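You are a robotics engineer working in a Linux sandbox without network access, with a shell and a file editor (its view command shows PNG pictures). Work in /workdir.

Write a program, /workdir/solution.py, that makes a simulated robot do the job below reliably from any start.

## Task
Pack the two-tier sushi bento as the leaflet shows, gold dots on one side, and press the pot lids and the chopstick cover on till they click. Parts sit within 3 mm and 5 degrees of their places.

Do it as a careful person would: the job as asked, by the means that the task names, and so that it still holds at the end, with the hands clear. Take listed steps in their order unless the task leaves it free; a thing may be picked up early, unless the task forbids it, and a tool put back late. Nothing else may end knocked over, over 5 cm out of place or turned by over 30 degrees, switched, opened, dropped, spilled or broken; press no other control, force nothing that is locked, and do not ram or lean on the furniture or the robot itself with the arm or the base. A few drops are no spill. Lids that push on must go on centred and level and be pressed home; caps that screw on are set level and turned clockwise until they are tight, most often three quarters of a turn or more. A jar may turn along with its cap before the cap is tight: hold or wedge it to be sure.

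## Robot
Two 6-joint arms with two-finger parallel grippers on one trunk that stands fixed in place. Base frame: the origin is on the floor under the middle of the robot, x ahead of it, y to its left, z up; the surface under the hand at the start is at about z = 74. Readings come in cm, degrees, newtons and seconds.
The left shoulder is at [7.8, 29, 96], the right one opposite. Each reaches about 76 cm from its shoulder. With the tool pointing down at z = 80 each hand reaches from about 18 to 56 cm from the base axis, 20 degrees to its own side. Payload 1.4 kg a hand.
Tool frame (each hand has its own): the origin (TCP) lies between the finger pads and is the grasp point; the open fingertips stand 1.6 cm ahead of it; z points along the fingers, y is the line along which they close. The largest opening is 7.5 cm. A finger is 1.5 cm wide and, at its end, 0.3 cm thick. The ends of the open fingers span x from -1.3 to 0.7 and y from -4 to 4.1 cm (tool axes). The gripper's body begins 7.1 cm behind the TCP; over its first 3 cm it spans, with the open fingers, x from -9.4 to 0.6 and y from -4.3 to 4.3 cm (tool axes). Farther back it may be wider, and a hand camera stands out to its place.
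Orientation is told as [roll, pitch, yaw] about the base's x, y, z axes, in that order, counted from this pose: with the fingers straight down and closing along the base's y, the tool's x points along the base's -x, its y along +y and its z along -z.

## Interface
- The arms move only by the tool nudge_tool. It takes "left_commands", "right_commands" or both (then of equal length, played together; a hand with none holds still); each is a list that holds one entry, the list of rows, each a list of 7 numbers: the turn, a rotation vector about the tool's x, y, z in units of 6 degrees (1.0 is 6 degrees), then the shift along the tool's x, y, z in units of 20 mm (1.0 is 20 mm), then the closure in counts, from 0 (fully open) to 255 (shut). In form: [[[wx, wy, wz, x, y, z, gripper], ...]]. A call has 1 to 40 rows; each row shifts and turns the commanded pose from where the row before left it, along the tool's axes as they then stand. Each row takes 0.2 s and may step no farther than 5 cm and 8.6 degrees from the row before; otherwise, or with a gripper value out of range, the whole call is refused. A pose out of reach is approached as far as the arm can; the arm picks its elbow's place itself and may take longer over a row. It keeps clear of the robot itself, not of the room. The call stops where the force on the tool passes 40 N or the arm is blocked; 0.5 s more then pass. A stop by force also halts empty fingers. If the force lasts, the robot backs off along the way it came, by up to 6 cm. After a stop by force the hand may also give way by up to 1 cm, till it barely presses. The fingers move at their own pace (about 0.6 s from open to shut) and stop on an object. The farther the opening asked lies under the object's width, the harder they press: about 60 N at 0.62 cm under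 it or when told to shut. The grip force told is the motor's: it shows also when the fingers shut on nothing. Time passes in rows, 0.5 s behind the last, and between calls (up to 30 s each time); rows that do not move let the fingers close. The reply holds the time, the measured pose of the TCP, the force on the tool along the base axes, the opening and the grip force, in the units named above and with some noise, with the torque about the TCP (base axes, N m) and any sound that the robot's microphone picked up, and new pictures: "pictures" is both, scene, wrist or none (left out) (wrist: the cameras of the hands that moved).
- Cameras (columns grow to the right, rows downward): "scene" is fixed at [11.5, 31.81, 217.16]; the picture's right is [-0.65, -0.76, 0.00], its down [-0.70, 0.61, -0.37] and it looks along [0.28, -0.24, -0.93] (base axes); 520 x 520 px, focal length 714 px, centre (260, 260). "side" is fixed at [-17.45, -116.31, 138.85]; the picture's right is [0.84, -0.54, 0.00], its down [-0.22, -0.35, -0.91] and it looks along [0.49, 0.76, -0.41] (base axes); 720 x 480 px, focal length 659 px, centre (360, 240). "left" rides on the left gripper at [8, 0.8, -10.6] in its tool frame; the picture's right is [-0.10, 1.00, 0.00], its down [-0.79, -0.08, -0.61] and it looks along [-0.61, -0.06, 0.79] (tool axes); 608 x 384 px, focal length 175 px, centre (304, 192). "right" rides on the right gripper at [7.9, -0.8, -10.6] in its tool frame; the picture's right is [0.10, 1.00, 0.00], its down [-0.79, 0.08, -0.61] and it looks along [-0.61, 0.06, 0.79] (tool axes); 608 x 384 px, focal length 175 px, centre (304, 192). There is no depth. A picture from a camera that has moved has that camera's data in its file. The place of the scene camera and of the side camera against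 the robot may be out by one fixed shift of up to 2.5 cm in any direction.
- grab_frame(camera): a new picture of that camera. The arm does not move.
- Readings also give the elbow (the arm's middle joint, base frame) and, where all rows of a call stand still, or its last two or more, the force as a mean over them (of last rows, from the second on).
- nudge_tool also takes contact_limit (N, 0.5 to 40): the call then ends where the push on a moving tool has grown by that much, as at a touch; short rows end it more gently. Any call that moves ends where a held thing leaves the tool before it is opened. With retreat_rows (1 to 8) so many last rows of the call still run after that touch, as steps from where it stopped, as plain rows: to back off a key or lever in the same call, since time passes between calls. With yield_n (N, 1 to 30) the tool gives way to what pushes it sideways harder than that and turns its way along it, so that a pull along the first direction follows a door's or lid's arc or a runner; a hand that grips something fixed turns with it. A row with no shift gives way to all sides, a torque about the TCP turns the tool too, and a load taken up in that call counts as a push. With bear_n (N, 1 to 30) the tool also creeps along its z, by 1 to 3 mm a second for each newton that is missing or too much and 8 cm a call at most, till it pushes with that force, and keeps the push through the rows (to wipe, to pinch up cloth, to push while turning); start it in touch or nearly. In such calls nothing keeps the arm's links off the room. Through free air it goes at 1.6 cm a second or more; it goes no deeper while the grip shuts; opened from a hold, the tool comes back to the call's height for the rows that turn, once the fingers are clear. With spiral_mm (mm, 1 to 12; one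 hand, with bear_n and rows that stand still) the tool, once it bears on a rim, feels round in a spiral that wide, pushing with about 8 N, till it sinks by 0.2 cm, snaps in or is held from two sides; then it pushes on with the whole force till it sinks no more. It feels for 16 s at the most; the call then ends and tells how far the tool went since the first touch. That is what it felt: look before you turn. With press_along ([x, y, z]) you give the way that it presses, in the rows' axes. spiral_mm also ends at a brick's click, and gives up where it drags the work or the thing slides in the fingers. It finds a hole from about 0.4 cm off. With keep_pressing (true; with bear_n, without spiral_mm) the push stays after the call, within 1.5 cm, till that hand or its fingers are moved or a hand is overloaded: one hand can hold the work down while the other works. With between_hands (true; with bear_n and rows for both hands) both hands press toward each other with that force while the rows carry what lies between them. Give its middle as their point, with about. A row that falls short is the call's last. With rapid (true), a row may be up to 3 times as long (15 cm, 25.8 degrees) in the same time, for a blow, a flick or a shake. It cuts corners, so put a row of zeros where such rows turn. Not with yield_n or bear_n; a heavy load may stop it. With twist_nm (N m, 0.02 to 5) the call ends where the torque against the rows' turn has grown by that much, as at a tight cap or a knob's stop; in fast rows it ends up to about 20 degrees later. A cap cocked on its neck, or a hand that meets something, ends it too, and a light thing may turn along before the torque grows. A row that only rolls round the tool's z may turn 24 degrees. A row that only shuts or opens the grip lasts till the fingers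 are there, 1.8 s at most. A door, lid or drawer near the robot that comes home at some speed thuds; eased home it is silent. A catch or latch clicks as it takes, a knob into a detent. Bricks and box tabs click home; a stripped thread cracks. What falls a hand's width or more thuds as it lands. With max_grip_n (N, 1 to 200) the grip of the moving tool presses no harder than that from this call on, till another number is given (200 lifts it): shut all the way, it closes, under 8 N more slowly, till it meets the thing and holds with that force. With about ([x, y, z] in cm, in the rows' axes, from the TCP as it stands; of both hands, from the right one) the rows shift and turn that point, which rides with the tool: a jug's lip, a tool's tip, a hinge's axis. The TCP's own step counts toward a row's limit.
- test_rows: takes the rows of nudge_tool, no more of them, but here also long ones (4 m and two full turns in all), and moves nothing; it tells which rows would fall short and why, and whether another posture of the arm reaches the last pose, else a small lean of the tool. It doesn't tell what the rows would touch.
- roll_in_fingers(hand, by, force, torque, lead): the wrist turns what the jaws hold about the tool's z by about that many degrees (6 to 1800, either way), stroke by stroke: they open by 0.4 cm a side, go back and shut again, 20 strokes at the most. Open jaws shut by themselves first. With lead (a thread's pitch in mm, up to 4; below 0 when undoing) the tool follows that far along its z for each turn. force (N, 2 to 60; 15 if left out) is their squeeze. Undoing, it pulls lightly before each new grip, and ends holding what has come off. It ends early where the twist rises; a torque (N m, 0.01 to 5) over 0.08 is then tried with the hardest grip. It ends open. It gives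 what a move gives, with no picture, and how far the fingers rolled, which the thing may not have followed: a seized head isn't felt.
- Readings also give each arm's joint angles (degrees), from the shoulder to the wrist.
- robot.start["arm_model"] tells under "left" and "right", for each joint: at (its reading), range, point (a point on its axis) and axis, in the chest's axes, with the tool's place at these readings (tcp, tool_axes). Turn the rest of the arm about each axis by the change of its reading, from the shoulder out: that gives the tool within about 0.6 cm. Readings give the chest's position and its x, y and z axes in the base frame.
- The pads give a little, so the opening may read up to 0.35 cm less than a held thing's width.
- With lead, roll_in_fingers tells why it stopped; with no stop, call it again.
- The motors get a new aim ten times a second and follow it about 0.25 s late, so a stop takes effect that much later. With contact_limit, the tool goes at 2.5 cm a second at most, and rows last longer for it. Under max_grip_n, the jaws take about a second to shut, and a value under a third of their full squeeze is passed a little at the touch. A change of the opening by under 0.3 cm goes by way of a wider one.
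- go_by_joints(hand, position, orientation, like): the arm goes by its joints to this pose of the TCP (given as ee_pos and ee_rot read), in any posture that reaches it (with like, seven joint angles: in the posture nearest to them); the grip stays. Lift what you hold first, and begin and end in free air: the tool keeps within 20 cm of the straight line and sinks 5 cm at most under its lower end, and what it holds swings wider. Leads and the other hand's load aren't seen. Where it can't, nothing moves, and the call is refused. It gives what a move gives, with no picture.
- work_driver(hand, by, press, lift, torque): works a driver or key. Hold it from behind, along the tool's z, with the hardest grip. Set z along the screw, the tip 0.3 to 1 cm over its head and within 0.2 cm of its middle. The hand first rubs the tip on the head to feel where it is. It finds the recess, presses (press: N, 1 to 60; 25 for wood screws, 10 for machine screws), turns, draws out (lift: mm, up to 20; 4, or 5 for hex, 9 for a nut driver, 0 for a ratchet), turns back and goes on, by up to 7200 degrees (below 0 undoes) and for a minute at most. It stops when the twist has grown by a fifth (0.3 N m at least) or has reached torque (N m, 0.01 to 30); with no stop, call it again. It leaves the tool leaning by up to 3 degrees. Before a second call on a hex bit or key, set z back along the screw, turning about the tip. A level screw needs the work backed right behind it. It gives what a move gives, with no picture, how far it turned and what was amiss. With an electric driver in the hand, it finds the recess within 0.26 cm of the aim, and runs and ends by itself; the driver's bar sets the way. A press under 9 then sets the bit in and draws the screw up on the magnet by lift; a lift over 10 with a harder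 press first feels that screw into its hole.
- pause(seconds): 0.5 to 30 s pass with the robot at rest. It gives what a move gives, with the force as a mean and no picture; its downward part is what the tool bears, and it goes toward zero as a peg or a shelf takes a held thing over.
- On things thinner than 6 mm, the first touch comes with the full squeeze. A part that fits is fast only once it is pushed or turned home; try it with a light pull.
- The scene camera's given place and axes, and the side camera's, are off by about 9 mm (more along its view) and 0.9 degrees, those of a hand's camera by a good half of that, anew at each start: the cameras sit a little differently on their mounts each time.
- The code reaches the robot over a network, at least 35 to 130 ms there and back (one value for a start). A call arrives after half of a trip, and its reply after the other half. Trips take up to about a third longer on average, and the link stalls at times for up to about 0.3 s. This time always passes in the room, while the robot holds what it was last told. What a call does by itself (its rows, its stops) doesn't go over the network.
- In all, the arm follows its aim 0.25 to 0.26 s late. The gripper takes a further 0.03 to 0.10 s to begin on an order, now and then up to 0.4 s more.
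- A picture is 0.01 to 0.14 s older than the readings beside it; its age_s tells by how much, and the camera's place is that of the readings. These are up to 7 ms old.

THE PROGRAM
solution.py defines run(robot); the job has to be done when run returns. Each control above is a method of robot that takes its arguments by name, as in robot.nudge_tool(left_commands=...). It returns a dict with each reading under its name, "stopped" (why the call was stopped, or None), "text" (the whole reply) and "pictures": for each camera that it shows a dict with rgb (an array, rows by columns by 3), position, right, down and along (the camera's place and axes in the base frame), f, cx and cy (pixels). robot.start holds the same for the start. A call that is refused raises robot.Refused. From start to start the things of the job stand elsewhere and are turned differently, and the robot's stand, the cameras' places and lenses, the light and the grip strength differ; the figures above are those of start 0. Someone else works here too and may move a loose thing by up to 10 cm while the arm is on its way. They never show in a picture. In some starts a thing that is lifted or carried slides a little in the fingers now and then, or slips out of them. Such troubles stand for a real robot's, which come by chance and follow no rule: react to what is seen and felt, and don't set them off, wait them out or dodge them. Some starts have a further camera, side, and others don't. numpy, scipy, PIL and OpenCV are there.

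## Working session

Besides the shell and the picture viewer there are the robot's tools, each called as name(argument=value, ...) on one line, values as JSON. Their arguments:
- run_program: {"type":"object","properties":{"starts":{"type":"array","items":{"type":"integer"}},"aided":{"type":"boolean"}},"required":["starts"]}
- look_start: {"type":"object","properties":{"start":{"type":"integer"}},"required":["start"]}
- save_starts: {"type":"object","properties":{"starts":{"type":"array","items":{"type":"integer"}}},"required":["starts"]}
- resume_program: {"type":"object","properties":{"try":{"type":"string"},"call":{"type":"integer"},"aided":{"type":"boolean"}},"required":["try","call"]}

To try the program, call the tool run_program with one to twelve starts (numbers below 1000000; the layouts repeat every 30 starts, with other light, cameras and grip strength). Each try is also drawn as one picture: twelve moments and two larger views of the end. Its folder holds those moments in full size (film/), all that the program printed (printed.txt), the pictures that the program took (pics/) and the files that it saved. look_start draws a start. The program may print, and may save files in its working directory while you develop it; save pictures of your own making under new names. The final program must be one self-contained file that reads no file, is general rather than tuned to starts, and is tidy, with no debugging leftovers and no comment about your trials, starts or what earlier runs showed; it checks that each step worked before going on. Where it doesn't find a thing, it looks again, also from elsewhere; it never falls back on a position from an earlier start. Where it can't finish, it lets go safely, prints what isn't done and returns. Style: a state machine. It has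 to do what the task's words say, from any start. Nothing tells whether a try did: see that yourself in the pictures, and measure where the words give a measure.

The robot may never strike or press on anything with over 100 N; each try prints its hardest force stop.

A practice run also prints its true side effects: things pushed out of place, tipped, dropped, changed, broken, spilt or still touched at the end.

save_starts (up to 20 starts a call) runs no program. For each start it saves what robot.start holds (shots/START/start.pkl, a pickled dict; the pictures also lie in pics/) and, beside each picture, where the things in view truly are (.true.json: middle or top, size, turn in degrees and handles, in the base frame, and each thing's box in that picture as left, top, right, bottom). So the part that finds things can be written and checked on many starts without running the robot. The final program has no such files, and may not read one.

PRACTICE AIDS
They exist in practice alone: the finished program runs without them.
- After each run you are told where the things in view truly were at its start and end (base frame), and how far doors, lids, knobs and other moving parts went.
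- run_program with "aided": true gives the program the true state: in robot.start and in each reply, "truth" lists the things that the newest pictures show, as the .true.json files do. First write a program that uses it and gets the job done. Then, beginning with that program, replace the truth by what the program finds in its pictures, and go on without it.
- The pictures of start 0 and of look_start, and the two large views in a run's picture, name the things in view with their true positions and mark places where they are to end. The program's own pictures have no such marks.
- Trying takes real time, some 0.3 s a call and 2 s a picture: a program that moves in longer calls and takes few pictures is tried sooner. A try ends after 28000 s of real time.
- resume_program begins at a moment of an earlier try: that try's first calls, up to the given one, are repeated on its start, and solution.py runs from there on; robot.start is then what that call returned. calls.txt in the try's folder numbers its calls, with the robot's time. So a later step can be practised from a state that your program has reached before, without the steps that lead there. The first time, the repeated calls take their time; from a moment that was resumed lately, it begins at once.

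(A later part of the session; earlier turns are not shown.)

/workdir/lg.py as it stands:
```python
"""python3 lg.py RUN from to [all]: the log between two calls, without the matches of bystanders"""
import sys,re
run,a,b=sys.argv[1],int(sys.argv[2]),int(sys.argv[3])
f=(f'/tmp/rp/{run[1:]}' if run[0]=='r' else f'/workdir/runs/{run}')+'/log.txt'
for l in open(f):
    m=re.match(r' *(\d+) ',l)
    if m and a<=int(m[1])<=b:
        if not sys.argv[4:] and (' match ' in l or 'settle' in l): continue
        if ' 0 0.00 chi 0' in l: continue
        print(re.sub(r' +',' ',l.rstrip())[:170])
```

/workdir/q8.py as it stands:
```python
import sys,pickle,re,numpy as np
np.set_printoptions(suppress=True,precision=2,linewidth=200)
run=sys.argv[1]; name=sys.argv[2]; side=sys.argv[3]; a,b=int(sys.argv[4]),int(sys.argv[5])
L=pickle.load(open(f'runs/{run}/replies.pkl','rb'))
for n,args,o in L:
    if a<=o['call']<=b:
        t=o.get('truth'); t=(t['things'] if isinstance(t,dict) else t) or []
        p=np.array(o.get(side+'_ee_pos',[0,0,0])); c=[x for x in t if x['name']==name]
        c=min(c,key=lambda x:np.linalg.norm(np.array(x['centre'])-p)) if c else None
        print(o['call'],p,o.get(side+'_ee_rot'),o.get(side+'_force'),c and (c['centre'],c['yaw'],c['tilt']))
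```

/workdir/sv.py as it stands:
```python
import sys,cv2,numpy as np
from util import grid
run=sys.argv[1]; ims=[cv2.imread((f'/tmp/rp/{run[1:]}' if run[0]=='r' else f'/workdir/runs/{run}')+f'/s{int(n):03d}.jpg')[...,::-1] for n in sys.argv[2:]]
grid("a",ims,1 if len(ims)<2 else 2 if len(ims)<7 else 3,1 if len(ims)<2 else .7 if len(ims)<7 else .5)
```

```bash
cd /workdir && python lg.py 029_start18 1405 1574 | grep -E "STATE [^L]|TROUBLE|move|swing left|TRUTH rice paper|drag|width|in hand" | cut -c1-150 | head -90
```

```text
1405 TRUTH rice paper roll [ 0.67 -0.54 0.25] yaw -2.8 lean 5.2/0
1405 dragged [ 0.85 -0.16 -0.2 ] [ 0.2 -0.16 -0. ] [1.4, -0.1, 2.4]
1407 TRUTH rice paper roll [ 0.86 -1.06 0.24] yaw -4.2 lean 5.1/0
1407 dragged [ 0.82 -0.07 0.02] [ 0.38 -0.49 -0. ] [1.4, 0.0, 3.9]
1409 TRUTH rice paper roll [ 1. -1.44 0.25] yaw -4.4 lean 5.1/0
1409 dragged [ 0.84 -0.29 0.07] [ 0.23 -0.11 0.01] [1.4, -0.4, 1.8]
1414 swing left 19 [-14.25 63.13 28.03 48.57 -1.68 1.57] lead [-0.08 -0.18 -0.08]
1415 TRUTH rice paper roll [ 0.72 -1.51 0.18] yaw -3.5 lean 5.1/0
1415 STATE PLAN 20 rice paper roll real 1906
1416 swing left 34 [-84.91 -20.08 105.5 84.08 0. 0.01] lead [-0.05 0.19 0.2 ]
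1417 STATE DRAW_NEARER 20 rice paper roll real 1915
1417 drag 7 [-18.87 64.04 62.8 -10.63 2.59 -55.81] [ 0.21 -0.05 4.1 ] [-5.81 1.5 0. ]
1419 swing left 35 [-18.62 59.85 63.06 -7.21 2.22 -55.7 ] lead [-0.3 -0.04 -0.29]
1420 TRUTH rice paper roll [ 0.28 -0.87 0.03] yaw 1.6 lean 10.3/0
1430 TRUTH rice paper roll [ 0.28 -0.63 0.02] yaw 1.5 lean 12.5/0
1445 TRUTH rice paper roll [ 0.23 -0.6 -0.04] yaw 1.3 lean 12.9/0
1445 dragged [ 0.08 0.73 -0.66] [ 0.04 0.05 -0.05] [1.3, -0.7, 2.4]
1447 TRUTH rice paper roll [ 0.19 -0.34 -0.05] yaw 1.7 lean 13.3/0
1447 dragged [ 0.13 0.81 -0.65] [ 0.01 0.11 -0.01] [2.2, -0.1, 1.9]
1449 TRUTH rice paper roll [-0.18 -0.23 -0.04] yaw 16.4 lean 13.4/0
1449 dragged [ 0.01 0.93 -0.89] [-0.26 0.12 0.01] [2.0, -1.2, 2.3]
1451 TRUTH rice paper roll [-0.55 -0.35 -0.34] yaw 16.4 lean 13.4/17
1451 dragged [ 0.42 0.65 -0.17] [0. 0. 0.] [2.4, -0.7, 2.0]
1456 swing left 17 [-13.81 55.92 46.28 37.35 -1.23 1.61] lead [-0.19 -0.02 -0.4 ]
1457 TRUTH rice paper roll [-0.84 -0.16 0.57] yaw 18.7 lean 19.4/24
1457 STATE PLAN 20 rice paper roll real 1970
1458 swing left 34 [-84.32 -19.73 105.12 84.32 -0.15 -0.28] lead [-0.22 0.24 0.13]
1459 move rice paper roll left 9.0 red tier [ -0. -3.33 2.1 25.72 -25.72 86.83]
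1459 STATE APPROACH 20 rice paper roll real 1982
1460 swing left 34 [-11.48 67.5 26.43 59.07 -13.14 -61.95] lead [-0.24 -0.21 -0.54]
1461 TRUTH rice paper roll [-0.68 -0.26 0.45] yaw 16.9 lean 18.5/24
1466 TRUTH rice paper roll [-0.67 -0.29 0.42] yaw 16.8 lean 17.6/24
1474 STATE GRASP 20 rice paper roll real 1999
1475 TRUTH rice paper roll [-0.04 -0.29 0.4 ] yaw 10.6 lean 17.0/24
1479 width 0.0 3.4 17.8 [-0.48 0.62 -0.91 -1.08 -0.4 0.32]
1479 TROUBLE the fingers missed the rice paper roll
1479 STATE RECOVER 20 rice paper roll real 2006
1482 swing left 35 [-84.77 -20.05 105.39 84.16 -0.24 -0.22] lead [-0.04 0.2 0.16]
1483 STATE CHOOSE 20 rice paper roll real 2014
1484 swing left 34 [-13.59 58.2 41.35 40.31 -1.22 1.52] lead [-0. -0.11 -0.14]
1485 TRUTH rice paper roll [-0.33 -0.17 0.45] yaw 21.1 lean 17.1/0
1485 STATE PLAN 20 rice paper roll real 2020
1486 swing left 34 [-84.81 -19.91 105.16 84.45 0. 0.01] lead [-0.08 0.17 0.1 ]
1487 STATE DRAW_NEARER 20 rice paper roll real 2029
1487 drag 2 [-15.81 57.02 65.62 1.54 0.83 -26.47] [ 0.33 -0.08 4.29] [-0.97 0.23 0. ]
1489 swing left 35 [-15.93 52.9 65.36 5.55 0.87 -26.36] lead [-0.02 0.18 -0.34]
1490 TRUTH rice paper roll [-0.37 -0.15 0.46] yaw 20.9 lean 16.7/0
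1497 TRUTH rice paper roll [-0.39 -0.16 0.44] yaw 20.9 lean 16.1/0
1509 TRUTH rice paper roll [-1.2 0.23 0.47] yaw 19.2 lean 16.1/0
1509 dragged [ 0.5 -0.03 -0.84] [-0.6 0.37 0.03] [1.8, -0.3, 2.0]
1513 swing left 13 [-13.67 53.59 49.4 36.66 -1. 1.65] lead [ 0.04 0.1 -0.38]
1514 TRUTH rice paper roll [-1.01 0.13 0.51] yaw 17.6 lean 16.7/0
1514 STATE PLAN 20 rice paper roll real 2068
1515 swing left 34 [-84.59 -19.67 104.85 84.82 -0.12 -0.11] lead [-0.12 0.14 0.03]
1516 move rice paper roll left 11.9 red tier [ -0. -3.33 2.1 25.72 -25.72 86.83]
1516 STATE APPROACH 20 rice paper roll real 2075
1517 swing left 34 [-10.64 67.3 27.91 60.35 -15.78 -63.02] lead [ 0. -0.15 0.16]
1518 TRUTH rice paper roll [-1. 0.11 0.51] yaw 17.5 lean 16.6/0
1520 TRUTH rice paper roll [-0.98 0.09 0.5 ] yaw 17.4 lean 16.7/0
1529 STATE GRASP 20 rice paper roll real 2088
1530 TRUTH rice paper roll [-0.66 -0.22 0.36] yaw 14.4 lean 14.4/0
1534 width 0.0 3.4 10.6 [-0.06 -0.09 -0.19 -0.1 0.03 0.19]
1534 TROUBLE the fingers missed the rice paper roll
1534 STATE RECOVER 20 rice paper roll real 2096
1537 swing left 34 [-84.9 -20.24 105.33 84.31 -0.28 0.1 ] lead [0.04 0.16 0.08]
1538 STATE CHOOSE 20 rice paper roll real 2104
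1539 swing left 34 [-13.88 55.27 46.37 38.11 -1.29 1.67] lead [ 0.14 0.08 -0.42]
1540 TRUTH rice paper roll [-0.74 0.02 0.58] yaw 14.7 lean 14.7/0
1540 STATE PLAN 20 rice paper roll real 2110
1541 swing left 34 [-85.09 -20.28 104.9 85.18 -0.1 0.58] lead [ 0.1 -0.04 -0.12]
1542 STATE DRAW_NEARER 20 rice paper roll real 2119
1542 drag 2 [-17.71 56.59 66.06 5.53 2.06 -55.09] [ 0.4 -0.09 4.37] [-0.97 0.23 0. ]
1544 swing left 33 [-17.7 52.28 66.09 9.45 2.04 -54.99] lead [ 0.05 0.03 -0.35]
1545 TRUTH rice paper roll [-0.36 -0.06 0.69] yaw 12.5 lean 15.4/0
1551 TRUTH rice paper roll [-0.32 -0.12 0.62] yaw 12.5 lean 14.3/0
1561 TROUBLE the fingers do not come down on the rice paper roll
1561 STATE RECOVER 20 rice paper roll real 2140
1563 swing left 34 [-85.32 -19.98 104.73 85.05 0.17 0.41] lead [ 0.07 0.09 -0.11]
1564 STATE CHOOSE 20 rice paper roll real 2146
1565 swing left 34 [-13.56 57.64 41.52 40.77 -1.45 1.73] lead [ 0.1 -0.13 -0.29]
1566 TRUTH rice paper roll [-0.21 -0.17 0.58] yaw 11.5 lean 14.4/0
1566 STATE PLAN 20 rice paper roll real 2152
1567 swing left 34 [-85.32 -20.07 104.97 84.8 -0.19 0.61] lead [ 0.19 0.11 -0.03]
1568 STATE DRAW_NEARER 20 rice paper roll real 2161
1568 TROUBLE the rice paper roll is out of reach
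1568 STATE RECOVER 20 rice paper roll real 2161
1569 STATE CHOOSE 20 rice paper roll real 2164
1570 swing left 34 [-13.61 57.64 41.59 40.71 -1.31 1.77] lead [ 0.12 -0.05 -0.3 ]
1571 TRUTH rice paper roll [-0.2 -0.16 0.55] yaw 11.5 lean 14.3/0
1571 STATE PLAN 20 rice paper roll real 2170
```

```bash
cd /workdir && grep -E "snap" runs/029_start18/log.txt | awk '$1>=1370 && $1<=1572' | grep roll | awk '{printf "%s:%s ",$1,$3}'; echo; python q8.py 029_start18 'rice paper roll' left 1380 1457 | awk 'NR%2==0' | cut -c1-140
```

```text
1374:260 1382:261 1395:262 1397:263 1399:264 1401:265 1403:266 1405:267 1407:268 1409:269 1415:270 1420:271 1430:272 1445:273 1447:274 1449:275 1451:276 1457:277 1461:278 1466:279 1475:280 1485:281 1490:282 1497:283 1509:284 1514:285 1518:286 1520:287 1530:288 1540:289 1545:290 1551:291 1566:292 1571:293 
1381 [76.38 13.7  81.17] [73.1, -30.3, -109.7] [-2.0, 0.3, 0.1] ([77.1, 13.1, 75.5], -173.0, 0)
1383 [76.37 13.77 80.76] [73.0, -30.3, -109.7] [0.3, 0.1, -0.2] ([77.1, 13.1, 75.5], -173.0, 0)
1385 [76.28 13.84 79.84] [73.2, -30.2, -109.8] [-1.3, 0.8, 0.4] ([77.1, 13.1, 75.5], -173.0, 0)
1387 [76.48 13.77 79.35] [73.5, -30.3, -110.4] [-0.4, 0.3, -0.2] ([77.1, 13.1, 75.5], -173.0, 0)
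1389 [76.53 13.68 79.2 ] [73.9, -30.0, -110.1] [-0.6, -0.2, 0.3] ([77.1, 13.1, 75.5], -173.0, 1)
1391 [76.49 13.63 79.13] [74.3, -29.9, -110.4] [-0.3, 0.5, 2.0] ([77.1, 13.1, 75.5], -173.0, 1)
1393 [76.55 13.77 79.27] [74.4, -29.9, -110.4] [-0.6, 1.1, 0.0] ([77.1, 13.1, 75.5], -173.0, 1)
1395 [75.66 14.01 79.04] [73.3, -30.1, -110.1] [1.6, -0.8, 2.6] ([76.3, 13.3, 75.5], -172.0, 0)
1397 [74.61 14.13 79.04] [73.1, -30.1, -110.0] [1.5, 0.7, 3.0] ([75.3, 13.5, 75.5], -170.0, 0)
1399 [73.71 14.39 79.03] [73.3, -30.0, -110.2] [2.2, -1.1, 1.6] ([74.4, 13.7, 75.5], -169.0, 0)
1401 [72.69 14.58 79.  ] [73.4, -30.1, -110.2] [1.5, -0.1, 1.8] ([73.4, 13.9, 75.5], -168.0, 0)
1403 [71.7  14.84 78.98] [73.5, -30.0, -110.3] [2.2, -0.9, 2.9] ([72.5, 14.1, 75.5], -167.0, 0)
1405 [70.73 15.04 78.92] [73.7, -30.0, -110.6] [1.4, -0.1, 2.4] ([71.5, 14.3, 75.5], -166.0, 0)
1407 [69.64 15.32 78.94] [73.7, -30.1, -110.5] [1.4, 0.0, 3.9] ([70.5, 14.6, 75.5], -165.0, 0)
1409 [68.68 15.41 78.91] [73.9, -30.0, -110.8] [1.4, -0.4, 1.8] ([69.5, 14.8, 75.5], -165.0, 0)
1411 [68.58 15.48 79.53] [73.6, -30.0, -110.6] [1.2, -0.4, 0.3] ([69.5, 14.8, 75.5], -165.0, 0)
1413 [68.68 15.51 84.37] [74.4, -29.8, -111.1] [2.3, -0.5, -1.6] ([69.5, 14.8, 75.5], -165.0, 0)
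1415 [66.85 13.92 86.25] [-3.0, -40.2, -12.2] [-1.4, 1.1, 0.1] ([69.5, 14.8, 75.5], -165.0, 0)
1417 [0 0 0] None None ([69.5, 14.8, 75.5], -165.0, 0)
1419 [70.33 12.84 82.96] [60.1, -29.6, -90.3] [0.1, 0.4, -0.4] ([69.5, 14.8, 75.5], -165.0, 0)
1421 [69.43 13.92 82.45] [58.4, -28.9, -88.9] [1.3, -0.3, 0.6] ([69.5, 14.8, 75.5], -165.0, 0)
1423 [69.79 13.73 83.22] [60.0, -29.1, -89.9] [-0.6, -0.1, 0.5] ([69.5, 14.8, 75.5], -165.0, 0)
1425 [69.65 13.65 82.33] [58.9, -28.8, -89.7] [-0.6, 0.6, 0.2] ([69.5, 14.8, 75.5], -165.0, 0)
1427 [69.57 13.68 81.75] [59.4, -29.2, -89.9] [-0.7, 0.0, 0.2] ([69.5, 14.8, 75.5], -165.0, 0)
1429 [69.76 13.59 81.02] [59.2, -29.1, -89.7] [-0.9, -0.7, 0.5] ([69.5, 14.8, 75.5], -165.0, 0)
1431 [69.49 14.01 80.65] [58.5, -28.9, -89.2] [1.3, -0.7, -0.9] ([69.5, 14.8, 75.5], -165.0, 0)
1433 [69.97 13.83 81.4 ] [59.8, -28.9, -90.0] [-0.9, -0.1, 0.2] ([69.5, 14.8, 75.5], -165.0, 0)
1435 [69.8  13.9  80.16] [58.8, -29.0, -89.5] [-1.9, -0.1, 1.3] ([69.5, 14.8, 75.5], -165.0, 0)
1437 [69.76 13.86 79.32] [59.0, -29.1, -89.6] [-0.6, 0.4, 0.9] ([69.5, 14.8, 75.5], -165.0, 0)
1439 [69.76 13.77 78.91] [59.0, -28.7, -89.8] [-1.3, 0.5, 0.0] ([69.5, 14.8, 75.5], -165.0, 0)
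1441 [69.93 13.71 78.86] [60.0, -29.2, -90.1] [-0.9, -0.1, 1.2] ([69.6, 14.8, 75.5], -165.0, 4)
1443 [69.94 13.7  78.95] [60.3, -29.2, -90.4] [1.2, -0.6, 0.2] ([69.5, 14.7, 75.5], -165.0, 0)
1445 [69.06 13.87 78.7 ] [59.5, -29.1, -90.1] [1.3, -0.7, 2.4] ([68.7, 15.0, 75.5], -165.0, 0)
1447 [68.14 14.2  78.7 ] [59.7, -29.2, -90.2] [2.2, -0.1, 1.9] ([67.8, 15.2, 75.5], -167.0, 0)
1449 [67.13 14.45 78.72] [60.2, -29.3, -90.5] [2.0, -1.2, 2.3] ([66.9, 15.5, 75.5], 178.0, 0)
1451 [66.45 14.47 79.23] [60.9, -29.6, -91.2] [2.4, -0.7, 2.0] ([66.7, 15.6, 75.8], 178.0, 17)
1453 [66.34 14.56 79.88] [60.9, -29.4, -91.2] [0.4, -0.4, -0.2] ([67.7, 15.5, 75.5], 178.0, 24)
1455 [66.38 14.55 84.  ] [61.3, -29.4, -91.5] [0.6, -0.5, -0.8] ([67.7, 15.5, 75.5], 178.0, 24)
1457 [64.89 15.03 84.33] [-2.6, -40.4, -11.7] [-1.9, 0.3, 0.5] ([67.7, 15.5, 75.5], 178.0, 24)
```

```bash
cd /workdir && python sv.py 029_start18 270 276 277 280 281 288
```

```text
(no output)
```

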